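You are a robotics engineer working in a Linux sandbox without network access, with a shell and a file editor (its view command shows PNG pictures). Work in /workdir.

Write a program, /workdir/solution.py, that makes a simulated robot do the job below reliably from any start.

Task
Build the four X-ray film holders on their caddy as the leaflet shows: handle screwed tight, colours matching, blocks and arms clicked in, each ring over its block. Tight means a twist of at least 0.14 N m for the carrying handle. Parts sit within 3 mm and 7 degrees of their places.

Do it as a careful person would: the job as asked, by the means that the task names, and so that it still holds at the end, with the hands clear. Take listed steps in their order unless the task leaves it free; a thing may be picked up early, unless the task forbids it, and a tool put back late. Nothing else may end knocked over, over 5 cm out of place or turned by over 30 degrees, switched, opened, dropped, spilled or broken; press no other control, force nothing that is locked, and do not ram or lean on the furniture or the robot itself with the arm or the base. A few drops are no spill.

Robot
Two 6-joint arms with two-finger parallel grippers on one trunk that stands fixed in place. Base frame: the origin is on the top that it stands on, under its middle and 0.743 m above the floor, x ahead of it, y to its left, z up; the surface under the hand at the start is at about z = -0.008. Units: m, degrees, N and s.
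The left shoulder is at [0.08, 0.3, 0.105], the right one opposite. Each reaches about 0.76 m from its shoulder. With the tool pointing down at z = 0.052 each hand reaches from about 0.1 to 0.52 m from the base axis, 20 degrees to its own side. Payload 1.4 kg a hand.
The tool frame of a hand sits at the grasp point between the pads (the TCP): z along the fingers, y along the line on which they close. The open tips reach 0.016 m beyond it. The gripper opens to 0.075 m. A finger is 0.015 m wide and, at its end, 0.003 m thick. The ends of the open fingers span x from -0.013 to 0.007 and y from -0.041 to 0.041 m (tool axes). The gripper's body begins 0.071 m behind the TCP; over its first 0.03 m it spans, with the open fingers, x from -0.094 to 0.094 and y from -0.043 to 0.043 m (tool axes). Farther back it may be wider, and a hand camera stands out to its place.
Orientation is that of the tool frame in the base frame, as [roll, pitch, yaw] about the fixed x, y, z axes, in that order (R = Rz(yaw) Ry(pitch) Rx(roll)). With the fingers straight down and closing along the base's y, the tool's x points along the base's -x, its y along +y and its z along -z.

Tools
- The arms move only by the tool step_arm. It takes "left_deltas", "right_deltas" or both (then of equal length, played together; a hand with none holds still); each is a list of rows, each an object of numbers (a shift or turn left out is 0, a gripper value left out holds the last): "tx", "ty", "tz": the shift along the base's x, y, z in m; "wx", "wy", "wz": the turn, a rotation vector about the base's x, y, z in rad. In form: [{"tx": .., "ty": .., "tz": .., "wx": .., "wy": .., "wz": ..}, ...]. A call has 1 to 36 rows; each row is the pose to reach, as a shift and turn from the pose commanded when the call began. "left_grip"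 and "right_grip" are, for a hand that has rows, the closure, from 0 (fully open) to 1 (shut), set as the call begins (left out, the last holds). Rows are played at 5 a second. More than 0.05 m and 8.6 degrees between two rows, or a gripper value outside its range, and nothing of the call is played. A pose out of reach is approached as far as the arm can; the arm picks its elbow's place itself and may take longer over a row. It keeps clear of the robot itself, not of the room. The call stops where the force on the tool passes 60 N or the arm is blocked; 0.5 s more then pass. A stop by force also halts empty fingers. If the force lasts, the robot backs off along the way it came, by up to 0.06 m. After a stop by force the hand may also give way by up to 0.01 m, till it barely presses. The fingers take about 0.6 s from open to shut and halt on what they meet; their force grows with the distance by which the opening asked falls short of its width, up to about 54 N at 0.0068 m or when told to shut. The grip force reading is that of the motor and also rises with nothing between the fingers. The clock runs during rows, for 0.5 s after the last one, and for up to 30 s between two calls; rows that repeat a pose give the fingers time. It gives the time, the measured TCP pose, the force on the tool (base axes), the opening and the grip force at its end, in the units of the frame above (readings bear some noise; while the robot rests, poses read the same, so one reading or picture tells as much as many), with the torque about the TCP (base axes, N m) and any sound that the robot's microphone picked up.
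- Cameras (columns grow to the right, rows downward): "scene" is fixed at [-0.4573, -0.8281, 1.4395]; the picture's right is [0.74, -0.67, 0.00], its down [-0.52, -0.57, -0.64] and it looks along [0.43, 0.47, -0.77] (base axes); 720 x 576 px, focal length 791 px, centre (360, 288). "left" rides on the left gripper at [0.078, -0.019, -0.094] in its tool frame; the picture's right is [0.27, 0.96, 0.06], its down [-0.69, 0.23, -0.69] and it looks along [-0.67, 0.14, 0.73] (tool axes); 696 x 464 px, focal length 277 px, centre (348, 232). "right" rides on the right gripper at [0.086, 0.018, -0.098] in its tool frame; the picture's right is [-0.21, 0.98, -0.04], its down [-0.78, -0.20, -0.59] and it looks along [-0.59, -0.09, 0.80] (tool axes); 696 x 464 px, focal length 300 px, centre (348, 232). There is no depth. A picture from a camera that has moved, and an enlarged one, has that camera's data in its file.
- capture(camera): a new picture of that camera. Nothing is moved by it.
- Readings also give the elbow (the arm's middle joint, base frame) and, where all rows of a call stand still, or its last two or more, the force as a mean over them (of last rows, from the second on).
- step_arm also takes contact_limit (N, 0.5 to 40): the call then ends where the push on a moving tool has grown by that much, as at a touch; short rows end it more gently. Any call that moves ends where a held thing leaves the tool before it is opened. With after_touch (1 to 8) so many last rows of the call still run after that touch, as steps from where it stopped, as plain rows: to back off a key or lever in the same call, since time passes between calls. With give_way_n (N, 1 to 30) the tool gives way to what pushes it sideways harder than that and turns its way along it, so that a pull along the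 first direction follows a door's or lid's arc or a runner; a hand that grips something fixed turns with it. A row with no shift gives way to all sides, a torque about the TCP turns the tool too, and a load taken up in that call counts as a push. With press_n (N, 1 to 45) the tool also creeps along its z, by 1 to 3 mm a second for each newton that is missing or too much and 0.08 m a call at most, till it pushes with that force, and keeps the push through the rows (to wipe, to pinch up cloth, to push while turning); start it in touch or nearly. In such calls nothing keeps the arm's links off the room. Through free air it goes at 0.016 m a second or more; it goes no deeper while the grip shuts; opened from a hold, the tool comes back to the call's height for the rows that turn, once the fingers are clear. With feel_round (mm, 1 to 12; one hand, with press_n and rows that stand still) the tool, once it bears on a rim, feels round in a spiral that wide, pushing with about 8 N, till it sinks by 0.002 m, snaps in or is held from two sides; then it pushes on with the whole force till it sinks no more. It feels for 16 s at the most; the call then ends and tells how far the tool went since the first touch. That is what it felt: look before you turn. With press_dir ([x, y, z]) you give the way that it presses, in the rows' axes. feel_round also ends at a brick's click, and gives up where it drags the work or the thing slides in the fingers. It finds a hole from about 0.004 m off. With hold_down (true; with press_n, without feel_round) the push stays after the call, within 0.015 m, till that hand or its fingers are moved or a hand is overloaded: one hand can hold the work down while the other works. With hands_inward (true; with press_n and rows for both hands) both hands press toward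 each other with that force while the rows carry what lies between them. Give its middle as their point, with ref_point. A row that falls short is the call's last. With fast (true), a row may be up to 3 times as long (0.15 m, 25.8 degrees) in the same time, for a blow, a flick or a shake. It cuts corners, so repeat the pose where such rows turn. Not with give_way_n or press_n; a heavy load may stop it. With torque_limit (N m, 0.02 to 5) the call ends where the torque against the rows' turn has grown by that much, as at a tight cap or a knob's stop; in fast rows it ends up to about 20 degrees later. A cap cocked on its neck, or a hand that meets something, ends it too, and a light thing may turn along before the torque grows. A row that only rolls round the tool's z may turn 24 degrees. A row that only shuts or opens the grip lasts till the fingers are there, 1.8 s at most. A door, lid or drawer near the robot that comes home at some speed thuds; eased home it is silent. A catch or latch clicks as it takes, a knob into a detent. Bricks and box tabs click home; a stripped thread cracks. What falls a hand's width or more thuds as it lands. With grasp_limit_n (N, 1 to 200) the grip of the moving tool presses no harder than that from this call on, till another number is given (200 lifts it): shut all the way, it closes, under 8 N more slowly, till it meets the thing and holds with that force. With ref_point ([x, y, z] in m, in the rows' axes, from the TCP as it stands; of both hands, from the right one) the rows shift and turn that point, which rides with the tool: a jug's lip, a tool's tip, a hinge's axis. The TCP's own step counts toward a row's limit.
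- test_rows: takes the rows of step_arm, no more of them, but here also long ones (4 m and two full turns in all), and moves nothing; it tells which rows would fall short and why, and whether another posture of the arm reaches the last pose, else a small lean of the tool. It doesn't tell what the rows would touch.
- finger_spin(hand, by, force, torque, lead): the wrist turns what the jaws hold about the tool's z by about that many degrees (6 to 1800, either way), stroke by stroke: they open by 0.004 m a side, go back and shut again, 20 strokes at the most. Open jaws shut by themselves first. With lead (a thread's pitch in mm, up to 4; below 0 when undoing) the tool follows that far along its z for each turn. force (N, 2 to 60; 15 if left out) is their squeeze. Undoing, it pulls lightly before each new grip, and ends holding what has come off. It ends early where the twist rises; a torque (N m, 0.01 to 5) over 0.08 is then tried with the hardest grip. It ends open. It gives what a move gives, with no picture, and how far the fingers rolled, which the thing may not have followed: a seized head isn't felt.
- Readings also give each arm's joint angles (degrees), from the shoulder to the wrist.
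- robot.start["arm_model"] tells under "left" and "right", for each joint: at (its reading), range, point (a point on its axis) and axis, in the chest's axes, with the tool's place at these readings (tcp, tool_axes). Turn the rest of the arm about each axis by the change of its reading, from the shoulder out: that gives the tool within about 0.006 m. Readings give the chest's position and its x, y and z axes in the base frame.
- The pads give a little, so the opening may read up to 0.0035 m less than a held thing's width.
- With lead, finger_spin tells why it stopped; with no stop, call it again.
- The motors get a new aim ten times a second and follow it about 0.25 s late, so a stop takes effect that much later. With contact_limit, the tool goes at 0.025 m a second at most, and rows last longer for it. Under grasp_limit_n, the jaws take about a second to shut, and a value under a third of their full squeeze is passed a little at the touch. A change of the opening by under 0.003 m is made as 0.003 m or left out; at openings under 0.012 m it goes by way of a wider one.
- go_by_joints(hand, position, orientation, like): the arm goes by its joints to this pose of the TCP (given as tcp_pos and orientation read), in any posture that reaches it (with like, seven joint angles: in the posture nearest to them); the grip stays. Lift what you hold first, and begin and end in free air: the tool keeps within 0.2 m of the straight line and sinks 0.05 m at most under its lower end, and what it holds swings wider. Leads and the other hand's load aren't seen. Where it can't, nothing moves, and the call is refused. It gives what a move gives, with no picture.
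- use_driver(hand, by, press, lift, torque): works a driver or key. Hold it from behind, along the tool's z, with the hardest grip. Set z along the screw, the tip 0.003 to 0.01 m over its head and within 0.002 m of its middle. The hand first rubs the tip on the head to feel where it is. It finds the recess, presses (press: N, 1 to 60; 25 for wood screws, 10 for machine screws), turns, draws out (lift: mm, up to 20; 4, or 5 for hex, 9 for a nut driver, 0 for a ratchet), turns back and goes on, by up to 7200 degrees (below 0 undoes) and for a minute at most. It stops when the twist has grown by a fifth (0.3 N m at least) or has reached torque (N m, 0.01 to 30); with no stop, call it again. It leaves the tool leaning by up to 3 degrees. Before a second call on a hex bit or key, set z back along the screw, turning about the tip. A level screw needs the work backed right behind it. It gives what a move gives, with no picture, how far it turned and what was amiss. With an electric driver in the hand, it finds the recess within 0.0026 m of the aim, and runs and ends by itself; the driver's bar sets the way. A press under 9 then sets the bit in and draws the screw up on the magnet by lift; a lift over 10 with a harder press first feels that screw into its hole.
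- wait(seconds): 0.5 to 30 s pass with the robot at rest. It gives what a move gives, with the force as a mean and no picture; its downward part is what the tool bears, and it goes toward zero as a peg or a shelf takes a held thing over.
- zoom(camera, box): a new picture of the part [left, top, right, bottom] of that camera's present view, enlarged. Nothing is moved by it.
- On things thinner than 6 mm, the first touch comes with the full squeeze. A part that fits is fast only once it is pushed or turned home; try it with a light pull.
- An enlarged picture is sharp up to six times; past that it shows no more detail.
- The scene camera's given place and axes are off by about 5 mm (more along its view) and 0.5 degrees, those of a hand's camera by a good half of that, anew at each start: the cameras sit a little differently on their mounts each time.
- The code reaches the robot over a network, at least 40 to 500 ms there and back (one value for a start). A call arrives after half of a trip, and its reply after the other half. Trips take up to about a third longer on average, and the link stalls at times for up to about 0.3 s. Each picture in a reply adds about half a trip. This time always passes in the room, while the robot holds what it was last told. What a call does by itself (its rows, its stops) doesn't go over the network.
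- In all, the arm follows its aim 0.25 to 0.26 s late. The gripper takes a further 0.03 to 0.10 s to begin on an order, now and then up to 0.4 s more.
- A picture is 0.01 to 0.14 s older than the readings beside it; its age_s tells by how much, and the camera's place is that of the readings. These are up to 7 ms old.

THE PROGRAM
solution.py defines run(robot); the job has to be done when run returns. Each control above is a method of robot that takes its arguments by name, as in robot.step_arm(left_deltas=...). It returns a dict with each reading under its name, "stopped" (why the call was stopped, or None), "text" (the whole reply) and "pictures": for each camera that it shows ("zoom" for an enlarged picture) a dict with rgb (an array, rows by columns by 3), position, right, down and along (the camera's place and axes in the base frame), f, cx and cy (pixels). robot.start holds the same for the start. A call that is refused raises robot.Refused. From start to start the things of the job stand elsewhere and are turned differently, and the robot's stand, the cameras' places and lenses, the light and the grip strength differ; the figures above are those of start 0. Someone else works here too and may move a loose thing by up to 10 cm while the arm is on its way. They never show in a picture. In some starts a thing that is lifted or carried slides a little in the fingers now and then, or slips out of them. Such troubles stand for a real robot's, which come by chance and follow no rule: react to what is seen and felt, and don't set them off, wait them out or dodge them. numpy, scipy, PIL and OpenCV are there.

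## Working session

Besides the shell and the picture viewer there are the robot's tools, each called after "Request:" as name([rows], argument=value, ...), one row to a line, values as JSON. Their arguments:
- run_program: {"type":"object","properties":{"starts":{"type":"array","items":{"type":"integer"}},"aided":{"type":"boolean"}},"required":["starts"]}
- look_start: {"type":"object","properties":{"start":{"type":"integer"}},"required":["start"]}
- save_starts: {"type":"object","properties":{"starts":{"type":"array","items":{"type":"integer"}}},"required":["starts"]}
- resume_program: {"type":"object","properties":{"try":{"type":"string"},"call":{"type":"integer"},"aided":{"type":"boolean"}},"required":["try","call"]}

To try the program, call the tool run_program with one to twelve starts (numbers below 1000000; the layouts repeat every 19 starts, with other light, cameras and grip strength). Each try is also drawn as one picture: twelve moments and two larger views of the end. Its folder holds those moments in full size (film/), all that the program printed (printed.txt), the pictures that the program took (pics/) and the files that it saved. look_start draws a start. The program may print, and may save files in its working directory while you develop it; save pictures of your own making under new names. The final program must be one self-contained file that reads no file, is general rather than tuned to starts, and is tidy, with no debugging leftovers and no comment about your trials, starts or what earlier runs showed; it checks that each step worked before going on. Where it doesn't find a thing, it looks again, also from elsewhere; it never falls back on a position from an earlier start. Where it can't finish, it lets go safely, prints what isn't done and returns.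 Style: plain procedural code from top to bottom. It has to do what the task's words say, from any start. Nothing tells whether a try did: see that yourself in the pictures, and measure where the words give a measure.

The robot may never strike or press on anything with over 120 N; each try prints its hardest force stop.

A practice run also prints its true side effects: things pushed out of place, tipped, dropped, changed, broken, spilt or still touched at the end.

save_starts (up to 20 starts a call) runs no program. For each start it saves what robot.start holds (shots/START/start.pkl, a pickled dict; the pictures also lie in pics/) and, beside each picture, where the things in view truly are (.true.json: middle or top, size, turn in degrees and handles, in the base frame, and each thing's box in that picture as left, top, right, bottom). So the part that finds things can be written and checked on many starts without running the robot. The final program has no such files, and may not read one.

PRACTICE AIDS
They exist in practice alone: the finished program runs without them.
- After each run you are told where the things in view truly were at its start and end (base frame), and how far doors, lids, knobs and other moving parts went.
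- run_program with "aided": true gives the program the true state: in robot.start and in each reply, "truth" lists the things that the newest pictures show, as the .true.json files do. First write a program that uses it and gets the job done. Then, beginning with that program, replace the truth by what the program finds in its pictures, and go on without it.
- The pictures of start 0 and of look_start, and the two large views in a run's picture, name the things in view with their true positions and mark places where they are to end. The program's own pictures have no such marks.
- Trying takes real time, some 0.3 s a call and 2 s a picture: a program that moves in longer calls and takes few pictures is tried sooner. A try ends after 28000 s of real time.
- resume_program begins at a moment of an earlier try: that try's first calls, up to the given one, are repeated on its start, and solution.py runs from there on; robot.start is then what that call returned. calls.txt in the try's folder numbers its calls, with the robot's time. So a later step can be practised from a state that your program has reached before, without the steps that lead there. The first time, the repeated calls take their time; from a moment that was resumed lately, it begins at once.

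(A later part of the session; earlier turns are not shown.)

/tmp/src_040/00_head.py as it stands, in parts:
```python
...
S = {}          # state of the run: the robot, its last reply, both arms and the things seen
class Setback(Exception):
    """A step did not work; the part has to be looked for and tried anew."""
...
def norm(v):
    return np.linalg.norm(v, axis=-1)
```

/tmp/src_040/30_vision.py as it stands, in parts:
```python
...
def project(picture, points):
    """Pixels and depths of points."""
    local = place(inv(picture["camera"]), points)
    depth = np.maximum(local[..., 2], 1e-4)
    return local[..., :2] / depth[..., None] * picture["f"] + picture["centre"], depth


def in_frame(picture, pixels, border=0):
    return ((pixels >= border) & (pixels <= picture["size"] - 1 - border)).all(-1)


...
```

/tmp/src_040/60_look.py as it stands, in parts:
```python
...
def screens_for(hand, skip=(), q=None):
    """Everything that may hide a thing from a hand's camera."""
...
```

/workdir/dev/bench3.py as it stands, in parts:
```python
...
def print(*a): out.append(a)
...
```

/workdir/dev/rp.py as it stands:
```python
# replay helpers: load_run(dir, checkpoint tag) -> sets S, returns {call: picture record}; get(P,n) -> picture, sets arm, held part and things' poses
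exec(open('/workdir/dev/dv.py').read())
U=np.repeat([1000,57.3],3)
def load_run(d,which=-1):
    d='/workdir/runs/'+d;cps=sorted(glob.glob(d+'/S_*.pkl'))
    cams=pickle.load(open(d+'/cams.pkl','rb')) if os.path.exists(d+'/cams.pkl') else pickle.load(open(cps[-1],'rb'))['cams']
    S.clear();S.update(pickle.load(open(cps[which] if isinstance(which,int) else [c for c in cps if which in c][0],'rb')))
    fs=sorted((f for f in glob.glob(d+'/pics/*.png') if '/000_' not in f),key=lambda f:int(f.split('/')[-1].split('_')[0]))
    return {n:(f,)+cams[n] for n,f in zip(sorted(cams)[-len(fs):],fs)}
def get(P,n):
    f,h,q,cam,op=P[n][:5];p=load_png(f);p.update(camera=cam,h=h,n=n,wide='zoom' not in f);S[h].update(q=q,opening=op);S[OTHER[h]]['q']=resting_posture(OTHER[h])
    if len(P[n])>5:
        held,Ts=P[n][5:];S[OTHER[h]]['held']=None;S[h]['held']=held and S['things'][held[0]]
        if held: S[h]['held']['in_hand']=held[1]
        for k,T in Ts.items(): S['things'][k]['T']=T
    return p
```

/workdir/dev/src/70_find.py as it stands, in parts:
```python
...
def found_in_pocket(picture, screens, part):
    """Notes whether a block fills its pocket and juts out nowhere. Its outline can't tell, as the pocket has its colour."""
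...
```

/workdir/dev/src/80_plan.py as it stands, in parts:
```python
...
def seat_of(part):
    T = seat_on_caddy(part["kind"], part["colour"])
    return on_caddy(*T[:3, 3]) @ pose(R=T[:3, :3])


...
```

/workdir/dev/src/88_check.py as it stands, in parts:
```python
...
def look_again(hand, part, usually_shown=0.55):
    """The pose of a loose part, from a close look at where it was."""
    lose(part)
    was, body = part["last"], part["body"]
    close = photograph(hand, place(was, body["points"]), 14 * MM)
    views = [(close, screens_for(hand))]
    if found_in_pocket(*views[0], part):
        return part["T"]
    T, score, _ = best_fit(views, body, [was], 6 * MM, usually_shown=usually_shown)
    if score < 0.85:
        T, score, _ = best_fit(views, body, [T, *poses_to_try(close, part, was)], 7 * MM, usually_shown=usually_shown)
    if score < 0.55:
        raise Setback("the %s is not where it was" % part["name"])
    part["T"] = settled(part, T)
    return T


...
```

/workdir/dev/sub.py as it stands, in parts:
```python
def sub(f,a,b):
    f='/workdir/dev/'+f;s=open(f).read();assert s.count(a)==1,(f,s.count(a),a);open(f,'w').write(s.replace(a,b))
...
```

```bash
cd /workdir/dev && cat src/70_find.py; cat d_full.py d_common.py d_tail.py d_cling.py
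```

```text
# ---------------------------------------------------------------- finding the parts

LOOSE_DOUBT = [10 * MM] * 3 + [0.25] * 3


def resting_turns(body):
    """The ways in which a body can lie on a flat top, and how far it can be tipped from each without falling over."""
    weights = [ConvexHull(c).volume * (3 if tone == "steel" else 1) for c, tone in zip(body["corners"], body["tones"])]
    points = body["points"] - np.average([c.mean(0) for c in body["corners"]], axis=0, weights=weights)
    turns, sways = [], []
    for face in ConvexHull(points).equations:
        R = pose(R=Rotation.align_vectors([-Z], [face[:3]])[0].as_matrix())
        feet = place(R, points[points @ face[:3] + face[3] > -0.2 * MM])
        sway = np.arctan(ConvexHull(feet[:, :2], qhull_options="QJ").equations[:, 2].max() / face[3])
        if sway > 2 * DEG and all(R[2] @ other[2] < 0.99 for other in turns):
            turns.append(R)
            sways.append(sway)
    return np.array(turns), np.array(sways)


def spun(turns, step):
    return (turn(Z, np.arange(0, 360, step) * DEG)[:, None] @ turns).reshape(-1, 4, 4)


def any_turn(part):
    return np.r_[part["turns"], pose(R=Rotation.from_quat(DICE.normal(size=(4000, 4))).as_matrix())]


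def unexplained(picture, colour):
    """The pixels of a colour that no known thing accounts for."""
    mask = colour_mask(picture, colour)
    known = np.zeros_like(mask)
    for body, T in standing() + [(h["body"], tool_pose(k) @ h["in_hand"]) for k in HANDS for h in [S[k]["held"]] if h]:
        for corners in (c for c, tone in zip(body["corners"], body["tones"]) if tone == colour):
            pixels, depth = project(picture, place(T, corners))
            if depth.min() > 0.02:
                hull = cv2.convexHull(pixels.round().astype(np.int32))
                cv2.fillConvexPoly(known, hull, 1)
                cv2.polylines(known, [hull], True, 1, int(3 + 4 * MM * picture["f"] / depth.min()))
    return mask & (1 - known)


def patches(mask):
    contours = cv2.findContours(mask, cv2.RETR_CCOMP, cv2.CHAIN_APPROX_NONE)
    return [c[:, 0].astype(float) for c, family in zip(contours[0], contours[1][0] if contours[0] else [])
            if family[3] < 0 and cv2.contourArea(c) > 30]


def landmark(mask, contour, part):
    """The pixel in the middle of a patch, or of the hole in it, and the part's points that surround that middle."""
    corners = part["body"]["corners"]
    holes = patches(cv2.fillPoly(np.zeros_like(mask), [contour.astype(np.int32)], 1) & (1 - mask))
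    holes = [hole for hole in holes if len(hole) > 0.3 * len(contour)]
    if part["kind"] == "ring" and holes:
        contour, corners = max(holes, key=len), corners[2:]
    return (contour.min(0) + contour.max(0)) / 2, corners[0] if part["kind"] == "arm" else np.concatenate(corners)


def guesses(picture, mask, contour, part, turns, count=8):
    """The likeliest poses of a part that shows as a patch, and how far each is off the patch."""
    body, eye = part["body"], picture["camera"][:3, 3]
    points, colours = coloured_points(body, 130)
    middle, anchor = landmark(mask, contour, part)
    ray = sight_line(picture, middle)
    floor = floor_under(np.array([eye + ray * (0.01 - eye[2]) / ray[2]]))[0]
    centre = place(turns, anchor.mean(0))
    height = floor + centre[:, 2] - place(turns, body["points"])[..., 2].min(1)
    aim = np.tile(middle, (len(turns), 1))
    for _ in range(2):
        rays = sight_line(picture, aim)
        T = pose(eye + rays * ((height - eye[2]) / rays[:, 2])[:, None] - centre) @ turns
        pixels = project(picture, place(T, anchor))[0]
        aim += middle - (pixels.min(1) + pixels.max(1)) / 2
    cost = off_colour(picture, {part["colour"]: distances_from(mask)}, points, colours, T, 6 * MM)
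    short = np.argsort(cost)[:500]
    T, cost = T[short], cost[short]
    pixels, depth = project(picture, place(T, points))
    rim = contour[::len(contour) // 32 + 1]
    squares = (pixels ** 2).sum(-1)[..., None] - 2 * pixels @ rim.T + (rim ** 2).sum(1)
    cost += np.minimum(np.sqrt(squares.min(1).clip(0)) * depth.mean() / picture["f"], 8 * MM).mean(1)
    chosen = []
    for i in np.argsort(cost)[:40 * count]:
        if len(chosen) < count and (not chosen or norm(offset(T[chosen], T[i])[:, 3:]).min() > 25 * DEG):
            chosen.append(i)
    return T[chosen], cost[chosen]


def likeness(views, body, T, usually_shown=0.7):
    """How well the views bear out a pose: the share of the outline found, lessened where much of it is hidden."""
    found = seen = whole = 0
    for picture, screens in views:
        edges = edge_profiles(picture, body, T, screens, MM)
        if edges:
            weight = edge_errors(edges, T, max(1.5, 0.4 * MM / edges["grain"]))[1][~edges["crease"]]
            wide = dict(picture, centre=picture["centre"] + 1e4, size=picture["size"] + 2e4)
            shown, full = (len(outline(*args, 5000)[0]) for args in ((picture, body, T, screens), (wide, body, T, [])))
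            found, seen, whole = found + shown * (weight > 0.15).mean(), seen + shown, max(whole, full)
    return found / max(seen, usually_shown * whole, 1)


def hover_of(body, T):
    """How far a body is above the table, the board or the caddy."""
    points = place(T, body["points"])
    shifts = np.array([X, -X, Y, -Y]) * 5 * MM
    return (points[:, 2] - np.min([floor_under(points + shift) for shift in shifts], 0)).min()


def best_fit(views, body, starts, reach, doubt=LOOSE_DOUBT, usually_shown=0.7):
    """The best pose fitted from several starts, its likeness, and that of the best different pose."""
    def tried(T, reach, prior):
        T = fit(views, body, T, reach, doubt, prior)[0]
        above_floor = np.interp(hover_of(body, T), [-25 * MM, -6 * MM], [0, 1])
        return likeness(views, body, T, usually_shown) * above_floor, T, prior

    results = [tried(T, reach, T) for T in starts]
    for _ in range(10):
        score, T, prior = max(results, key=lambda result: result[0])
        if not 0.35 < score < 0.9:
            break
        shaken = nudged(T, DICE.normal(size=6) * np.minimum(doubt, [1.5 * MM] * 3 + [0.07] * 3))
        results.append(tried(shaken, DICE.choice([2.4, 4]) * MM, prior))
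    score, T, _ = max(results, key=lambda result: result[0])
    return T, score, max([0] + [other for other, pose, _ in results if norm(offset(pose, T)[3:]) > 20 * DEG])


def settled(part, T):
    """A pose moved onto the floor, where it misses it by no more than a picture can tell."""
    hover = hover_of(part["body"], T)
    return raised(T, -hover) if hover < 3 * MM else T


def scattered(T, count):
    return [T, *nudged(T, DICE.normal(size=(count, 6)) * np.repeat([4 * MM, 5 * DEG], 3))]


def poses_to_try(picture, part, T):
    """Poses round a given one, and those that the largest patches of the part's colour suggest."""
    starts = scattered(T, 10)
    if part["kind"] == "ring":
        starts += scattered(T @ pose(5 * MM * Z) @ turn(X, np.pi), 3)
    if part["colour"]:
        mask = unexplained(picture, part["colour"])
        for contour in sorted(patches(mask), key=len)[-2:]:
            if sight_line(picture, contour.mean(0))[2] < -0.3:
                starts += list(guesses(picture, mask, contour, part, part["turns"], 4)[0])
    return starts


def found_in_pocket(picture, screens, part):
    """Notes whether a block fills its pocket and juts out nowhere. Its outline can't tell, as the pocket has its colour."""
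    if part["kind"] != "block":
        return False
    seat, mask = seat_of(part), colour_mask(picture, part["colour"])
    grid = np.array(list(itertools.product(*2 * [np.linspace(-0.7, 0.7, 6)], [2.5])))
    floor = place(seat, grid * part["body"]["high"][0])
    pixels = project(picture, floor)[0]
    column, row = pixels[in_frame(picture, pixels) & ~hidden(picture["camera"][:3, 3], floor, screens)].astype(int).T
    if len(row) < 0.5 * len(grid) or mask[row, column].mean() < 0.8:
        return False
    part["T"] = seat
    print("   pocket", len(row), mask[row, column].mean(), unexplained(picture, part["colour"]).sum() / mask.sum())
    if unexplained(picture, part["colour"]).sum() > 0.03 * mask.sum():
        part["T"] = None
    return part["T"] is not None


def inspect(part, T):
    """Looks from two sides whether a part lies at or near a pose, and notes its place if it does."""
    body, views = part["body"], []
    hand, distance = nearer_hand(T[:3, 3]), 0.11 + 1.3 * body["radius"]
    for first in (True, False):
        points = place(T, body["points"])
        if not go_and_see(hand, points, (distance, 1.5 * distance), (38, 65), views):
            return
        views.insert(0, (photograph(hand, points, 14 * MM), screens_for(hand)))
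        if found_in_pocket(*views[0], part):
            return
        T, score, _ = best_fit(views, body, poses_to_try(views[0][0], part, T) if first else scattered(T, 3), 6 * MM)
        alone = fit(views[:1], body, T, 3 * MM, [2 * MM] * 3 + [2 * DEG] * 3)[0]
        if score < 0.55 or likeness(views[:1], body, alone, 0.3) < 0.62:
            return
    part["T"] = settled(part, T)


def missing_parts():
    return [t for t in S["things"].values() if "kind" in t and t["T"] is None and all(S[hand]["held"] is not t for hand in HANDS)]


def behind_leaflet(picture, points):
    leaflet = S["things"]["leaflet"]
    return hidden(picture["camera"][:3, 3], points, [(leaflet["body"], leaflet["T"], 0.0)])


def recognise(hand, wide, thorough):
    """Looks closely at each unexplained patch of colour that may be a missing part. Returns the finds that are in doubt."""
    eye, in_doubt = wide["camera"][:3, 3], []
    for colour in sorted({part["colour"] for part in missing_parts()} & set(HUES)):
        mask = unexplained(wide, colour)
        for contour in sorted(patches(mask), key=len, reverse=True):
            ray = sight_line(wide, contour.mean(0))
            spot = eye + ray * (0.01 - eye[2]) / min(ray[2], -0.01)
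            span = np.ptp(contour, axis=0).max() * project(wide, spot)[1] / wide["f"]
            if ray[2] > -0.4 or norm(spot - eye) > 0.5 or not 0.012 < span < 0.2 or behind_leaflet(wide, spot[None])[0]:
                continue
            wanted = [part for part in missing_parts() if part["colour"] == colour]
            options = [(part, *guesses(wide, mask, contour, part, any_turn(part) if thorough else part["turns"])) for part in wanted]
            for part, starts, costs in sorted(options, key=lambda option: option[2][0]):
                if costs[0] > 5 * MM:
                    break
                close = photograph(hand, place(starts[costs < costs[0] + 0.7 * MM], part["body"]["points"]).reshape(-1, 3), 8 * MM)
                T, score, rival = best_fit([(close, screens_for(hand))], part["body"], starts, 5 * MM)
                # Seen along its axis, a ring looks the same either way up.
                two_faced = part["kind"] == "ring" and abs(ray @ T[:3, 2]) > 0.93
                if score > 0.78 and score - rival > 0.04 + 0.5 * (1 - score) and not two_faced:
                    part["T"] = T
                    break
                if score > 0.7:
                    in_doubt.append((part, T))
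    return in_doubt


def edge_field(picture, screens):
    """At each pixel that the gripper leaves free, the doubled direction across the edges near it."""
    gx, gy = (cv2.Sobel(picture["layers"][..., 3], cv2.CV_32F, *order, scale=0.25) for order in ((1, 0), (0, 1)))
    field = cv2.merge([gx * gx - gy * gy, 2 * gx * gy]) / (gx * gx + gy * gy + 12)[..., None]
    grid = np.stack(np.meshgrid(*(np.arange(4, size, 8) for size in picture["size"])), -1)
    eye = picture["camera"][:3, 3]
    covered = hidden(eye, eye + 0.16 * sight_line(picture, grid.reshape(-1, 2)), screens)
    covered = cv2.resize(cv2.dilate(covered.reshape(grid.shape[:2]).astype(np.float32), None), tuple(picture["size"]))
    return cv2.GaussianBlur(field, (0, 0), 1.5) * (1 - covered[..., None])


def handle_evidence(picture, field, T):
    """For each pose, how much the picture's edges follow the sides of the handle."""
    profile = np.array([(2, 11), (22, 5), (42, 5), (62, 5), (82, 5), (118, 14), (123, 14), (129, 14)])
    heights, radii = profile.T * S["scale"] * MM
    middle = place(T, 0.06 * Z)
    near = np.flatnonzero(in_frame(picture, project(picture, middle)[0]) & (norm(middle - picture["camera"][:3, 3]) < 0.4))
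    near = near[~behind_leaflet(picture, middle[near])]
    pixels, depth = project(picture, place(T[near], np.outer(heights, Z)))
    across = unit((pixels[:, -1:] - pixels[:, :1])[..., ::-1] * [1, -1] + 1e-9)
    doubled = np.stack([across[..., 0] ** 2 - across[..., 1] ** 2, 2 * across[..., 0] * across[..., 1]], -1)
    sides = []
    for side in (1, -1):
        at = pixels + side * across * (radii * picture["f"] / depth)[..., None]
        column, row = np.clip(at + 0.5, 0, picture["size"] - 1).astype(int).transpose(2, 0, 1)
        sides.append((field[row, column] * doubled).sum(-1) * in_frame(picture, at))
    evidence = np.zeros(len(T))
    evidence[near] = (np.minimum(*sides) + np.mean(sides, 0)).mean(1).clip(0) ** 2
    return evidence


def find_handle(views, spots, turns):
    """Searches the views for the handle at the spots and in each of the turns, then looks closely at the likeliest place."""
    part = S["things"]["handle"]
    body, fields, starts = part["body"], [edge_field(*view) for view in views], []
    for R in turns:
        ends = place(R, np.outer([-0.06, 0.06], Z))
        bottoms = [place(R, corners)[:, 2].min() for corners in body["corners"][::2]]
        heights = np.max([floor_under(spots + end) - bottom for end, bottom in zip(ends, bottoms)], 0)
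        T = pose(np.c_[spots[:, :2] - place(R, body["middle"])[:2], heights]) @ R
        evidence = sum(handle_evidence(picture, field, T) for (picture, _), field in zip(views, fields))
        for wrong in part["not at"]:
            evidence[norm(place(T - wrong, np.outer([0, 0.12], Z))).max(1) < 0.02] = 0
        for _ in range(8 + 16 // len(turns)):
            best = evidence.argmax()
            starts.append((evidence[best], T[best]))
            evidence[norm(spots - spots[best]) < 0.012] = 0
    starts = [T for _, T in sorted(starts, key=lambda start: -start[0])[:24]]
    T, score, _ = best_fit(views, body, starts, 4 * MM, [6 * MM] * 3 + [0.08] * 3)
    if score > 0.45:
        inspect(part, T)
    part["not at"] = part["not at"][-2:] + [T] if part["T"] is None else []


def table_spots(step):
    """Places on the table that an arm can reach, clear of the furniture."""
    spots = np.array(list(itertools.product(np.arange(0.0, 0.68, step), np.arange(-0.6, 0.62, step), [0.01])))
    furniture = [(S["things"][name]["body"], S["things"][name]["T"]) for name in ("leaflet", "mast", "left foot", "right foot")]
    return spots[gaps_to(furniture, spots[:, None], 0.025) > 0]


def covers(hand, q, spots):
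    """For each posture, the spots that its camera sees well."""
    view = lens(hand, q)
    pixels = project(view, spots)[0] / view["size"]
    rays = spots - view["camera"][:, None, :3, 3]
    free = (pixels[..., 1] < 0.38 + 0.9 * (np.abs(pixels[..., 0] - 0.5) - 0.2).clip(0)) & (pixels[..., 1] > 0.08)
    return free & (np.abs(pixels[..., 0] - 0.5) < 0.44) & (norm(rays) < 0.42) & (rays[..., 2] < -0.55 * norm(rays))


def survey(hand, spots, interest, most, views, thorough=False):
    """Looks from up to so many places at the spots of most interest, until nothing is missing."""
    for _ in range(most):
        if not missing_parts():
            return
        take_turn(hand)
        own = interest * (norm(spots - S[hand]["base"][:3, 3]) < norm(spots - S[OTHER[hand]]["base"][:3, 3]) + 0.15)
        targets = spots[DICE.choice(len(spots), 6000, p=own / own.sum())]
        q = viewpoints(hand, targets, (0.2, 0.36), (45, 90), len(targets))
        q = q[clearance(hand, q, moving_balls(hand), in_the_way(hand)) > TRAVEL_GAP][:300]
        if go_to_first(hand, q[np.argsort(-(covers(hand, q, spots) @ own) / (8 + effort(q, S[hand]["q"])))]):
            views.append((photograph(hand), screens_for(hand)))
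            interest[covers(hand, S[hand]["q"][None], spots)[0]] *= 0.2
            for part, T in recognise(hand, views[-1][0], thorough):
                if part["T"] is None:
                    inspect(part, T)


def main(robot):
    _real_run(Counted(robot))
_real_run=run
_ts=take_stock
def take_stock():
    _ts();checkpoint('stock');print('missing',[p['name'] for p in missing_parts()])
_fh=free_hands;_sb=[]
def free_hands():
    _sb.append((S['reply']['clock'],len(mounted_parts())))
    same=[t for t,n in _sb if n==_sb[-1][1]]
    if len(same)>7 or same[-1]-same[0]>450: raise RuntimeError('dev stop')
    _fh()
# ---- dev only
import pickle,time,builtins,sys,os,traceback
_out=open('log.txt','w');_t0=time.time();U6=np.repeat([1000,57.3],3);np.set_printoptions(precision=2,suppress=True,linewidth=220)
def print(*a): builtins.print('%4.0f %4.0f %3d'%(time.time()-_t0,S.get('reply',{}).get('clock',0),S.get('calls',0)),*a,file=_out,flush=True)
_prep=prepared
def prepared(shot,cam):
    p=_prep(shot,cam);p['rgb']=shot['rgb'];p['n']=S.get('calls',0);return p
def overlay(pic,items,screens,tag):
    im=pic['rgb'][:,:,::-1].copy()
    for k,(body,T) in enumerate(items):
        i,o,c=outline(pic,body,T,screens+[(b,t,0.0) for j,(b,t) in enumerate(items) if j!=k],700)
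        for u in project(pic,place(T,body['at'][i]))[0]: cv2.circle(im,(int(u[0]*8),int(u[1]*8)),7,(255,0,255),-1,cv2.LINE_AA,3)
    t='%d %s'%(pic['n'],tag);cv2.putText(im,t,(4,18),0,0.6,(0,0,0),3,cv2.LINE_AA);cv2.putText(im,t,(4,18),0,0.6,(0,255,255),1,cv2.LINE_AA)
    os.makedirs('ov',exist_ok=True);cv2.imwrite('ov/%04d.jpg'%pic['n'],im)
class Counted:
    def __init__(s,r): s.r=r;s.start=r.start;s.Refused=r.Refused
    def __getattr__(s,n):
        def f(**k):
            S['calls']=S.get('calls',0)+1;r=getattr(s.r,n)(**k)
            if n=='step_arm':
                h='left' if 'left_deltas' in k else 'right';row=k[h+'_deltas'][-1]
                cmd=inverse(h,S[h]['base']@inv(S[h]['nominal base'])@nudged(pose_as_read(h,S[h]['command']),list(row.values())))
                _rec.append((S['calls'],h,cmd,read_joints(h,r),np.r_[r[h+'_wrist_force'],r[h+'_torque']],r[h+'_opening'],k.get(h+'_grip'),r[h+'_grasp_force']));pickle.dump(_rec,open('rec.pkl','wb'))
                extra={a:b for a,b in r.items() if not a.startswith(('left','right','chest','clock','text','pictures','truth','stops so')) and b}
                for a,b in extra.items(): print('   !!',str({a:b})[:110])
                if 'out of reach' in r['text']: print('   !!',r['text'].split('the arm can:')[1][:110])
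                open('texts.txt','a').write('== %d\n%s\n'%(S['calls'],r['text']))
            if n=='go_by_joints': print('   sync',k['hand'])
            if n in('capture','zoom'):
                if r.get('heard'): print('   !! heard in picture call',r['heard'])
                h=k['camera'];S.setdefault('cams',{})[S['calls']]=(h,S[h]['q'],lens(h)['camera'],S[h]['opening']);_cams[S['calls']]=S['cams'][S['calls']]+(S[h]['held'] and (S[h]['held']['name'],S[h]['held']['in_hand']),{n:t['T'] for n,t in S['things'].items()});pickle.dump(_cams,open('cams.pkl','wb'))
            return r
        return f
def checkpoint(tag):
    pickle.dump({k:v for k,v in S.items() if k!='robot'},open('S_%04d_%s.pkl'%(S['calls'],tag.replace(' ','_')),'wb'))
_bf=best_fit
def best_fit(views,body,starts,*a,**k):
    r=_bf(views,body,starts,*a,**k);n=[t['name'] for t in S['things'].values() if t['body'] is body]
    if len(a)<3: print('  fit',n,'%.2f %.2f'%r[1:],r[0][:3,3]*1000,'up',r[0][2,:3]);overlay(views[0][0],[(body,r[0])],views[0][1],'%s %.2f %.2f'%(n,r[1],r[2]))
    return r
_cal=calibrate
def calibrate(*a):
    r=_cal(*a);print('  cal',len(a[0]),r[0][:3,3]*1000,'%.4f %.1f'%r[1:]);return r
def compare(st):
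    import json
    tr={t['name']:t for c in ('scene','left','right') for t in json.load(open(f'/workdir/shots/{st}/pics/000_{c}.true.json'))['things']}
    c=tr['holder caddy'];s=tr['film holder work board']['size'][0]/.8;G=pose(c['centre'][:2]+[c['foot_top_z'][0]+.015*s])@turn(Z,(c['yaw']+90)*DEG)@inv(S['things']['caddy']['T'])
    print('scale',s,S['scale'])
    for n,t in tr.items():
        k=n.replace('aiming ','').replace('bite ','').replace('carrying ','');p=S['things'].get(k)
        if p and 'kind' in p: print(k,None if p['T'] is None else ((place(G@p['T'],p['body']['middle'])-t['centre'])*1000,round(np.arccos(p['T'][2,2])/DEG),t['tilt']))
_rec=[];_cams={}
def resume(robot,f):
    import glob
    S.update(pickle.load(open(glob.glob('/workdir/runs/'+f)[0],'rb')));S['robot']=Counted(robot);S.setdefault('clicked',False)
    keep={n:dict(t) for n,t in S['things'].items()};make_parts()
    for n,t in S['things'].items():
        for k in ('mounted','in_hand','width','last','fast'):
            if k in keep[n]: t[k]=keep[n][k]
    for h in HANDS:
        if S[h]['held']: S[h]['held']=S['things'][S[h]['held']['name']]
def gdesc(p,G,w,stop):
    to=seat_of(p) if stop is None else stop['release'];L=lambda T:-np.arcsin((T@G)[2,0])/DEG
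    return 'w%.0f lean %+.0f>%+.0f %s [%.1f %.1f|%.1f %.1f]'%(w/S['scale']*1000,L(p['T']),L(to),'SEAT' if stop is None else stop['stand'] or 'tbl(%d,%d,t%d)'%(*to[:2,3]*100,norm(offset(to,stop['rest'])[3:])/DEG+.5),*S['dev'][:4])
_run=globals().get('main') or run
def run(robot):
    try: _run(robot)
    except Exception: print(traceback.format_exc(limit=-3));builtins.print('CRASH')
def main(robot):
    resume(robot,'037_start204/S_0650_red*');h='left'
    rec=pickle.load(open('/workdir/runs/037_start204/rec.pkl','rb'));c=pickle.load(open('/workdir/runs/037_start204/cams.pkl','rb'))
    S[h]['command']=[r for r in rec if r[0]==682][0][2];read_arms(robot.start)
    p=S['things']['red ring'];p.update(T=None,in_hand=c[678][4][1],width=.0132);S[h]['held']=p
    let_go(h,entry_of(p)+HOVER);p['T']=seat_of(p);look_again(h,p,.4);print(offset(p['T'],seat_of(p))*U6)
```

```bash
cd /workdir/dev && cat dv.py | head -40; ls ../runs | tail -40; cat > t7.py <<'EOF'
exec(open('rp.py').read())
import sys
P=load_run('041_start74')
print(sorted(P))
for n in sorted(P):
    if n<150: continue
    p=get(P,n)
    for c in ('red','green','yellow','blue'):
        part=S['things'][c+' block'];old=part['T'];part['T']=None
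        r=found_in_pocket(p,screens_for(p['h']),part)
        if r: print(n,p['wide'],c,r)
        part['T']=old
EOF
python3 t7.py
```

```text
import glob,json,pickle,time,sys,os
for f in sorted(glob.glob('/workdir/dev/src/*.py')): exec(compile(open(f).read(),f,'exec'))
np.set_printoptions(precision=2,suppress=True,linewidth=200)
def load_png(f):
    j=json.load(open(f[:-4]+'.json'));j['rgb']=cv2.imread(f)[:,:,::-1].copy();return shot_pic(j)
def shot_pic(j,T=None):
    if T is None:
        R=Rotation.from_matrix(np.array([j['right'],j['down'],j['along']]).T).as_matrix();T=pose(j['position'],R)
    p=prepared(j,T);p['rgb']=j['rgb'];return p
def draw(pic,items,screens=[],im=None):
    im=pic['rgb'][:,:,::-1].copy() if im is None else im
    for body,T in items:
        i,o,c=outline(pic,body,T,screens,2000)
        for u in project(pic,place(T,body['at'][i]))[0]: cv2.circle(im,(int(u[0]*8),int(u[1]*8)),8,(255,0,255),-1,cv2.LINE_AA,3)
    return im
def mont(ims,cols,out='/tmp/m.png',sc=1.0):
    ims=[cv2.resize(i,None,fx=sc,fy=sc,interpolation=cv2.INTER_AREA) for i in ims]
    H=max(i.shape[0] for i in ims);W=max(i.shape[1] for i in ims);rows=(len(ims)+cols-1)//cols
    M=np.zeros((rows*H,cols*W,3),np.uint8)
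    for k,im in enumerate(ims): M[k//cols*H:k//cols*H+im.shape[0],k%cols*W:k%cols*W+im.shape[1]]=im
    cv2.imwrite(out,M)
def label(im,t):
    cv2.putText(im,t,(4,16),0,0.55,(0,0,0),3,cv2.LINE_AA);cv2.putText(im,t,(4,16),0,0.55,(0,255,255),1,cv2.LINE_AA);return im
def truth(start):
    d={}
    for c in ('scene','left','right'):
        for t in json.load(open(f'/workdir/shots/{start}/pics/000_{c}.true.json'))['things']: d[t['name']]=t
    return d
def fit_dims(build,par,free,obs,rounds=5,reach=1.2e-3,soft=3.0):
    """obs: list of dict(key,views,T,scale); build(par,key)->solids. Edge points follow the two nearest collinear corners."""
    for it in range(rounds):
        n=len(free);Hs=np.eye(n)/soft**2;gs=np.zeros(n);res=[];cache={}
        for o in obs:
            k=(o['key'],o['scale'])
            if k not in cache:
                sol=build(par,o['key']);b=shape(sol,o['scale'])
                dc=np.array([(np.concatenate([np.asarray(p,float) for _,p in build({**par,f:par[f]+1e-3},o['key'])])*o['scale']*MM-b['points'])/1e-3 for f in free])
                D={};st=np.cumsum([0]+[len(c) for c in b['corners']])
                for P,t,w in zip(b['at'],b['along'],b['owner']):
                    c=b['corners'][w]-P;al=c@t;on=norm(np.cross(c,t))<1e-6
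033_start24
033_start56
033_start57
033_start58
033_start59
033_start60
033_start61
033_start63
033_start64
033_start65
033_start66
034_start24
036_start24
037_start200
037_start201
037_start202
037_start203
037_start204
037_start214
037_start24
037_start47
037_start49
037_start51
037_start53
037_start54
038_start204
039_start204
040_start67
040_start68
040_start69
040_start70
040_start71
040_start72
040_start73
040_start74
040_start75
040_start76
040_start77
041_start67
041_start74
[8, 9, 11, 12, 14, 15, 18, 19, 21, 22, 24, 25, 28, 30, 33, 34, 35, 36, 37, 38, 39, 40, 42, 43, 45, 46, 47, 49, 52, 53, 54, 55, 56, 57, 58, 60, 61, 62, 64, 65, 67, 68, 70, 71, 74, 75, 77, 78, 81, 89, 90, 94, 95, 98, 99, 148, 151, 159, 160, 162, 163, 175, 177, 184, 185, 189, 190, 208, 211, 212, 214, 216, 218, 220, 221, 223, 224, 225, 227, 228, 230, 234, 236, 238, 240, 241, 244, 245, 246, 248, 249, 251, 252, 254, 255, 258, 260, 262, 264, 267, 269, 271, 272, 274, 275, 277, 278, 279, 281, 282, 285, 287, 288, 290, 292, 295, 296, 297, 299, 301, 302, 303, 305, 308, 310, 312, 314, 317, 319, 321, 322, 324, 325, 327, 328, 329, 331, 332, 335, 337, 339, 341, 344, 345, 346, 348, 349, 350, 352, 354, 355, 358, 360, 362, 364, 367, 369, 371, 372, 373, 375, 376, 378, 379, 381, 382, 383, 386, 388, 390, 392, 395, 396, 398, 399, 400, 402, 404, 407, 409, 411, 413]
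   pocket 36 0.8611111111111112 0.026551573426573428
185 True green True
   pocket 27 1.0 0.22066041945560017
   pocket 36 1.0 0.11909431271171332
   pocket 19 1.0 0.0
214 False red True
   pocket 36 1.0 0.0
216 False red True
   pocket 23 1.0 0.0
218 False red True
   pocket 36 1.0 0.000278473962684489
220 True red True
   pocket 36 1.0 0.0
221 False red True
   pocket 36 1.0 0.32072289156626504
   pocket 36 1.0 0.1514277473319873
   pocket 36 1.0 0.0003057415036045314
224 False red True
   pocket 36 1.0 0.00018012117242508597
225 False red True
   pocket 36 1.0 0.1347407637379696
   pocket 36 1.0 0.04351648351648352
   pocket 36 1.0 0.0
228 False red True
   pocket 21 0.9047619047619048 0.0
230 True green True
   pocket 32 1.0 0.3908606921029281
   pocket 36 1.0 0.1276932826362484
   pocket 32 1.0 0.0
241 False red True
   pocket 21 1.0 0.0
241 False green True
   pocket 36 1.0 0.2653305414298534
   pocket 36 1.0 0.0
245 False red True
   pocket 34 1.0 0.0
246 False red True
   pocket 28 1.0 0.015503875968992248
248 True green True
   pocket 36 1.0 0.07982775753560782
   pocket 36 1.0 0.021875
251 True green True
   pocket 36 1.0 0.0
252 False red True
   pocket 36 1.0 0.2645761881430671
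   pocket 36 1.0 0.03262642740619902
   pocket 36 1.0 0.0
255 False red True
   pocket 36 1.0 0.0
267 False red True
   pocket 18 1.0 0.16295116772823778
   pocket 36 1.0 0.0
271 True green True
   pocket 18 1.0 0.0
272 False red True
   pocket 36 1.0 0.4247514569763456
   pocket 36 1.0 0.1649387370405278
   pocket 36 1.0 0.0
275 False red True
   pocket 36 1.0 0.17182021039209436
   pocket 36 1.0 0.02540983606557377
277 True green True
   pocket 36 1.0 0.0
278 False red True
   pocket 30 1.0 0.0006752779028292412
279 False red True
   pocket 34 1.0 0.0230722525804493
281 True red True
   pocket 36 1.0 0.01722900215362527
281 True green True
   pocket 34 1.0 0.0
282 False red True
   pocket 36 1.0 0.022967386311437757
287 True red True
   pocket 36 1.0 0.0
287 True green True
   pocket 36 1.0 0.0345127163175226
   pocket 33 1.0 0.312280701754386
   pocket 36 1.0 0.0967741935483871
   pocket 36 1.0 0.17503010839020475
   pocket 36 1.0 0.09539279385705847
   pocket 36 1.0 0.0
296 False red True
   pocket 36 1.0 0.0
297 False red True
   pocket 36 1.0 0.10486891385767791
   pocket 24 0.875 0.1541005291005291
   pocket 36 1.0 0.0
302 False red True
   pocket 36 1.0 0.0
303 False red True
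   pocket 36 1.0 0.11717531744263755
   pocket 36 1.0 0.004219838324266613
317 False red True
   pocket 36 1.0 0.3249691484985603
   pocket 36 1.0 0.06906077348066299
   pocket 36 1.0 0.0
322 False red True
   pocket 36 1.0 0.18866517524235646
   pocket 36 1.0 0.06097560975609756
   pocket 36 1.0 0.0
325 False red True
   pocket 35 1.0 0.24775687409551375
   pocket 36 1.0 0.09580193756727665
   pocket 35 1.0 0.0
328 False red True
   pocket 35 1.0 0.0
329 False red True
   pocket 36 1.0 0.21616092737811116
   pocket 19 1.0 0.07954545454545454
   pocket 36 1.0 0.0
332 False red True
   pocket 36 1.0 0.15908076751450245
   pocket 23 0.9565217391304348 0.3775
   pocket 36 0.9444444444444444 0.00383933845245127
341 True green True
   pocket 36 1.0 0.12569782099765892
   pocket 36 1.0 0.0
345 False red True
   pocket 35 1.0 0.0
346 False red True
   pocket 36 1.0 0.08558835588355884
   pocket 36 1.0 0.0
349 False red True
   pocket 34 1.0 8.239607794668974e-05
350 False red True
   pocket 36 1.0 0.004109207410502856
367 False red True
   pocket 36 1.0 0.2727272727272727
   pocket 36 0.9444444444444444 0.03826342899190582
   pocket 36 1.0 0.0030589074258261864
372 False red True
   pocket 36 1.0 0.00734017363851618
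373 False red True
   pocket 36 1.0 0.1395690499510284
   pocket 36 1.0 0.10255018990775909
   pocket 36 1.0 0.0
376 False red True
   pocket 36 1.0 0.20063510392609699
   pocket 36 1.0 0.0
379 False red True
   pocket 36 1.0 0.06852138073158166
   pocket 36 1.0 0.01365546218487395
381 True green True
   pocket 36 1.0 0.0
382 False red True
   pocket 36 1.0 0.0
383 False red True
   pocket 33 1.0 0.07192575406032482
   pocket 36 1.0 0.3726459510357815
   pocket 36 1.0 0.1573170731707317
   pocket 36 1.0 0.0
396 False red True
   pocket 36 1.0 0.1514186450492183
   pocket 36 1.0 0.017148014440433214
398 True green True
   pocket 36 1.0 0.0
399 False red True
   pocket 36 1.0 0.0005246166263115416
400 False red True
```

```bash
cd /workdir/dev && cat > t7.py <<'EOF'
exec(open('rp.py').read())
import sys,builtins
_p=print
last=[None]
def print(*a):
    last[0]=a
for run in sys.argv[1:]:
    P=load_run(run)
    tp=fp=neg=0
    for n in sorted(P):
        if len(P[n])<=5 or 'zoom' not in P[n][0]: continue
        Ts=P[n][6]
        if 'green block' not in Ts or n<30: continue
        if n>420: break
        p=get(P,n)
        for c in ('red','green','yellow','blue'):
            part=S['things'][c+' block'];old=part['T'];part['T']=None
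            seat=seat_of(part)
            there=old is not None and norm((old-seat)[:3,3])<0.004
            held=S[p['h']]['held'] is part
            px=project(p,seat[None,:3,3])[0]
            if not in_frame(p,px)[0]: part['T']=old;continue
            last[0]=None
            r=found_in_pocket(p,screens_for(p['h']),part)
            if r and there: tp+=1
            if not there and not held: neg+=1
            if (r or last[0]) and not there and not held: _p(run,n,c,r,last[0]);fp+=r
            part['T']=old
    _p(run,'tp',tp,'neg',neg,'fp',fp)
EOF
(python3 t7.py 037_start200 037_start201 037_start202 037_start203 037_start204 037_start214 > /tmp/a.txt 2>&1 & python3 t7.py 037_start24 037_start47 037_start49 037_start51 037_start53 037_start54 > /tmp/b.txt 2>&1; wait); cat /tmp/a.txt /tmp/b.txt
```

```text
037_start200 255 yellow True ('   pocket', 36, np.float64(1.0), np.float64(0.0009814032402940883))
037_start200 tp 0 neg 34 fp 1
037_start201 tp 0 neg 24 fp 0
037_start202 tp 9 neg 22 fp 0
037_start203 tp 1 neg 21 fp 0
037_start204 tp 2 neg 22 fp 0
037_start214 tp 3 neg 24 fp 0
037_start24 tp 2 neg 24 fp 0
037_start47 tp 1 neg 22 fp 0
037_start49 tp 0 neg 28 fp 0
037_start51 tp 0 neg 23 fp 0
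037_start53 tp 0 neg 20 fp 0
037_start54 tp 0 neg 19 fp 0
```

```bash
cd /workdir/dev && ./lg 041_start74 186 216; grep -n -A3 "== 19[4-9]\|== 20[0-2]" ../runs/041_start74/texts.txt | cut -c1-400 | head -60; sed -n 190,205p ../runs/041_start74/calls.txt | cut -c1-160; ls ../runs/041_start74/S_*
```

```text
186 line [-1.24 0.13 0.04] [-0.15 0.27 0.68 -0.88 0.27 -0.3 ] [ 1.14 -1.14 -3.55 4.68 -1.72 1.73]
187 line [ 0.75 -0.22 -0.19] [-0.52 -0.15 0.93 -0.77 0.73 -0.57] [ 1.14 -1.14 -3.55 4.68 -1.72 1.73]
188 line [ 0.11 -0.28 -0.12] [-0.46 -0. 0.8 -0.7 0.74 -0.58] [ 1.14 -1.14 -3.55 4.68 -1.72 1.73]
190 work [-0.16 -0.29 1. 0.01 -0.03 0.02] 0.94
190 miss [0.29 0.02 8.22] [-0.16 0.08 -0.14]
191 in [ 0.68 -0.08 1.21 -0.02 -0.13 0.03] [0.2, 1.8, 6.4]
192 push 12 [-1.49 -0.04 -1.06 -0.23 0.43 -0.01] [-0.1, 0.2, 11.4]
193 push 22 [-5.47 0.37 -4.74 -0.02 1.63 0. ] [1.0, 0.2, 18.4]
194 push 30 [-7.98 1.1 -7.32 -0.05 2.17 0.25] [1.2, -0.2, 25.8]
195 !! row 3 (row 3: the arm would meet the robot's body; short by 0.004 m and 1.0 degrees)
195 push 37 [-8.38 0.81 -7.71 -0.1 2.33 0.2 ] [0.1, 1.7, 29.2]
196 !! row 1 (row 1: the arm would meet the robot's body; short by 0.003 m and 1.0 degrees)
196 push 43 [-8.38 0.81 -7.71 -0.1 2.33 0.2 ] [-0.8, 1.7, 28.9]
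197 !! row 2 (row 2: the arm would meet the robot's body; short by 0.006 m and 1.0 degrees)
197 push 48 [-8.38 0.81 -7.71 -0.1 2.33 0.2 ] [-0.4, 1.6, 28.6]
204 sync left
204 SETBACK the left arm did not get where it was sent
208 work [ 0.32 0.8 0.03 -0. 0. 0.19] 0.08
208 SETBACK the caddy is not where it was
212 work [-0.09 0.11 0.1 -0.02 0.01 -0.04] 0.90
212 plan left w20 lean +8>+7 SEAT [0.1 0.4|0.0 0.4]
214 fit ['red block'] 0.00 0.00 [286.45 215.86 17.11] up [ 0. -0. 1.]
214 fit ['red block'] 0.04 0.03 [350.28 241.98 33.6 ] up [-0.99 -0. -0.1 ]
214 SETBACK the red block is not where it was
216 fit ['red block'] 0.36 0.36 [344.74 222.25 16.33] up [ 0.01 -0.01 1. ]
2626:== 194
2627-clock: 410.5
2628-left_tcp_pos: [0.2766, 0.2217, 0.0442]
2629-left_orientation: [178.5, 28.2, 177.5]
--
2647:== 195
2648-clock: 411.7
2649-left_tcp_pos: [0.2762, 0.2214, 0.0438]
2650-left_orientation: [178.6, 28.1, 177.5]
--
2669:== 196
2670-clock: 412.5
2671-left_tcp_pos: [0.2762, 0.2214, 0.0438]
2672-left_orientation: [178.6, 28.1, 177.5]
--
2691:== 197
2692-clock: 413.5
2693-left_tcp_pos: [0.2762, 0.2214, 0.0438]
2694-left_orientation: [178.6, 28.1, 177.5]
--
2713:== 198
2714-clock: 415.1
2715-left_tcp_pos: [0.2869, 0.2216, 0.0494]
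2716-left_orientation: [177.7, 30.5, 176.1]
--
2734:== 199
2735-clock: 416.1
2736-left_tcp_pos: [0.2873, 0.2223, 0.0493]
2737-left_orientation: [177.5, 30.5, 175.6]
--
2755:== 200
2756-clock: 417.3
2757-left_tcp_pos: [0.331, 0.2109, 0.0537]
2758-left_orientation: [179.0, 40.0, 177.0]
--
2778:== 201
2779-clock: 419.3
2780-left_tcp_pos: [0.3729, 0.2068, 0.0713]
2781-left_orientation: [178.8, 48.4, 177.4]
--
2799:== 202
2800-clock: 422.6
2801-left_tcp_pos: [0.4241, 0.1934, 0.1384]
2802-left_orientation: [-178.7, 59.8, 178.7]
190 402.4 s capture
191 404.6 s step_arm
192 406.5 s step_arm
193 408.5 s step_arm
194 410.5 s step_arm
195 411.7 s step_arm
196 412.5 s step_arm
197 413.5 s step_arm
198 415.1 s step_arm
199 416.1 s step_arm
200 417.3 s step_arm
201 419.3 s step_arm
202 422.6 s step_arm
203 426.1 s step_arm
204 426.9 s go_by_joints
205 427.9 s step_arm
../runs/041_start74/S_0078_handle.pkl
../runs/041_start74/S_0078_stock.pkl
../runs/041_start74/S_0148_green_block.pkl
../runs/041_start74/S_0148_handle.pkl
../runs/041_start74/S_0172_green_block.pkl
../runs/041_start74/S_0172_red_block.pkl
../runs/041_start74/S_0175_red_block.pkl
../runs/041_start74/S_0201_red_block.pkl
../runs/041_start74/S_0205_red_block.pkl
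../runs/041_start74/S_0208_red_block.pkl
../runs/041_start74/S_0214_red_block.pkl
../runs/041_start74/S_0264_red_block.pkl
../runs/041_start74/S_0314_red_block.pkl
../runs/041_start74/S_0364_red_block.pkl
```

```bash
cd /workdir/dev && ./lg 037_start200 244 266; ./show 1 1 037_start200 255r; sed -n 2647,2668p ../runs/041_start74/texts.txt | tail -5 | cut -c1-600
```

```text
244 push 12 [-2.26 -1.1 -3.7 -0.28 0.61 0.06] [-2.2, -2.2, 9.1]
245 push 22 [-3.62 -2.04 -7.1 -0.76 0.92 0.13] [0.2, -0.3, 21.5]
246 push 30 [ -4.65 -3.29 -13.38 -1.36 1.54 0.13] [-2.6, -1.7, 26.4]
247 push 37 [ -4.91 -3.37 -15.37 -1.44 1.47 0.25] [0.1, -0.2, 35.8]
248 push 43 [ -5.27 -3.43 -16.95 -1.6 1.6 0.22] [-0.9, -0.9, 42.7]
249 push 48 [ -5.55 -3.65 -18.43 -1.75 1.63 0.34] [-1.1, -1.1, 46.6]
251 plan left w13 lean +8>+7 SEAT [0.0 0.0|0.0 0.0]
254 sync left
255 fit ['yellow block'] 0.66 0.00 [398.82 46.28 13.78] up [0. 0.13 0.99]
255 fit ['yellow block'] 0.66 0.22 [398.82 46.28 13.78] up [0. 0.13 0.99]
255 seen [ 0.85 0.47 1.72 -0.9 -7.15 0.02] open 21.7 21.4
256 line [-0.91 -0.05 -3.33] [-0.3 -0.42 0.76 -0.7 0.43 0.38] [ 1.14 -0.55 -3.27 3.81 -1.71 -1.66]
257 down [-0.71 -0.29 5.98 0.26 0.22 -0.09]
258 down [-0.29 -0.62 1.89 0.08 0.03 -0.07]
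259 down [ 0.02 -0.8 0.99 -0.02 -0.09 -0.08]
260 down [ 0.32 -1.09 0.89 -0.06 -0.17 -0.09]
261 shut [ 0.43 -0.69 0.48 0.01 -0.27 -0.07] open 11.8 12.4
266 hand [-0.54 0.41 -0.1 0.25 -0.05 0.76] 1.00 6
266 work [ 0.07 -0.36 -0.28 -0.01 -0.02 0.11] 0.94
right_joint angles: [-17.3, -10.6, 0.0, 81.6, 60.9, 90.8, 0.5]
right_elbow: [0.033, -0.2909, 0.3649]
left joints allow a turn about the tool's z of: [0.0, -100.0]
chest position: [-0.0001, -0.0002, 0.1052]
chest axes: [[1.0, 0.0, 0.0003], [0.0, 1.0, 0.0002], [-0.0003, -0.0002, 1.0]]
```

View /tmp/m.png

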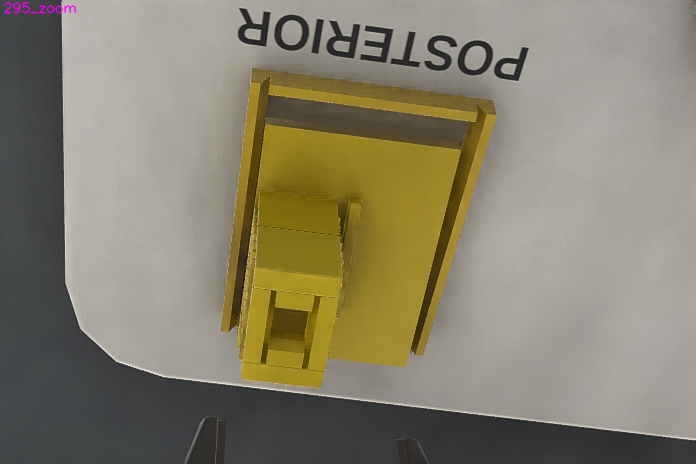

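```bash
cd /workdir/dev && python3 - <<'EOF'
from sub import *
sub('src/88_check.py','''    if found_in_pocket(*views[0], part):
        return part["T"]
    T, score''','''    T, score''')
sub('src/88_check.py','''    if score < 0.55:
        raise Setback("the %s is not where it was" % part["name"])
''','''    if score < 0.55 and found_in_pocket(*views[0], part):
        return part["T"]
    if score < 0.55:
        raise Setback("the %s is not where it was" % part["name"])
''')
sub('src/70_find.py','''        if found_in_pocket(*views[0], part):
            return
''','')
sub('src/70_find.py','''alone, 0.3) < 0.62:
            return
''','''alone, 0.3) < 0.62:
            found_in_pocket(*views[0], part)
            return
''')
EOF
./lg 041_start74 170 191; sed -n 2660,2668p ../runs/041_start74/texts.txt | cut -c1-100; grep -h "out of reach" ../runs/*/texts.txt | sed 's/[0-9.]\+/N/g' | sort | uniq -c | sort -rn | head -20; grep -n "hold_still\|adrift" src/*.py
```

```text
172 The green block has clicked in.
172 begin red block
172 plan left w46 lean -22>+46 tbl(8,12,t36) [2.1 6.0|1.2 0.4]
175 fit ['red block'] 0.74 0.09 [237.6 401.41 42.41] up [-0.7 -0.21 -0.68]
175 fit ['red block'] 1.00 0.99 [245.55 397.44 4.8 ] up [-0. -0.01 1. ]
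175 seen [ 11.76 0.31 -15.31 -105.18 -67.29 -87.61] open 51.8 51.9
175 SETBACK the red block lies otherwise than it did
175 plan left w13 lean +31>+30 SEAT [0.6 2.2|0.0 0.4]
177 fit ['red block'] 0.99 0.00 [245.79 398.66 4.07] up [-0. 0.01 1. ]
177 seen [-0.14 1.81 1.66 -0.99 -0.61 -0.25] open 20.8 21.1
178 line [-0.09 -0.6 0.19] [-0.19 0.42 0.5 -0.56 0.44 0.64] [ 1.08 -1.32 -3.19 4.52 -1.7 -1.72]
179 down [-0.46 -0.65 6.05 0.12 -0.06 -0.15]
180 down [-0.03 -0.97 -0.44 0.11 -0.03 -0.25]
181 shut [-0.22 -0.98 -0.44 0.12 0. -0.29] open 11.6 12.1
185 hand [-0.22 -0.17 0.03 0.76 -0.1 -0.55] 0.95 6
185 work [ 1.17 -0.27 0.88 -0.04 0.01 -0. ] 0.97
186 line [-1.24 0.13 0.04] [-0.15 0.27 0.68 -0.88 0.27 -0.3 ] [ 1.14 -1.14 -3.55 4.68 -1.72 1.73]
187 line [ 0.75 -0.22 -0.19] [-0.52 -0.15 0.93 -0.77 0.73 -0.57] [ 1.14 -1.14 -3.55 4.68 -1.72 1.73]
188 line [ 0.11 -0.28 -0.12] [-0.46 -0. 0.8 -0.7 0.74 -0.58] [ 1.14 -1.14 -3.55 4.68 -1.72 1.73]
190 work [-0.16 -0.29 1. 0.01 -0.03 0.02] 0.94
190 miss [0.29 0.02 8.22] [-0.16 0.08 -0.14]
191 in [ 0.68 -0.08 1.21 -0.02 -0.13 0.03] [0.2, 1.8, 6.4]
right_wrist_force: [0.9, 0.2, -0.9]
right_torque: [-0.01, 0.02, -0.03]
right_opening: 0.075
right_grasp_force: 0.1
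right_joint angles: [-17.3, -10.6, 0.0, 81.6, 60.9, 90.8, 0.5]
right_elbow: [0.033, -0.2909, 0.3649]
left joints allow a turn about the tool's z of: [0.0, -100.0]
chest position: [-0.0001, -0.0002, 0.1052]
chest axes: [[1.0, 0.0, 0.0003], [0.0, 1.0, 0.0002], [-0.0003, -0.0002, 1.0]]
     13 left hand out of reach, approached as far as the arm can: row N (row N: the arm would meet the robot's body; short by N m and N degrees)
     11 left hand out of reach, approached as far as the arm can: row N (row N: joint N at its end (N is at the shoulder); short by N m and N degrees)
      2 left hand out of reach, approached as far as the arm can: row N (row N: joint N, N at its end (N is at the shoulder); short by N m and N degrees)
      1 right hand out of reach, approached as far as the arm can: row N (row N: the arm would meet the robot's body; short by N m and N degrees)
src/50_motion.py:24:def hold_still(hand):
src/50_motion.py:32:        arm["adrift"] = True
src/50_motion.py:34:    arm.update(command=arm["motors"], adrift=bool(held["stopped"]))
src/50_motion.py:62:                S[either].update(command=S[either]["motors"], adrift=True)
src/50_motion.py:64:            hold_still(hand)
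src/50_motion.py:93:    if S[hand]["adrift"] or np.abs(behind).max() > 4 or behind[1] + behind[2] > 3.4:
src/50_motion.py:94:        played &= S[hand]["adrift"]
src/50_motion.py:96:        hold_still(hand)
src/65_calib.py:33:               "ends": limits + [[0.3 * DEG], [-0.3 * DEG]], "heading": np.zeros(6), "adrift": True}
```

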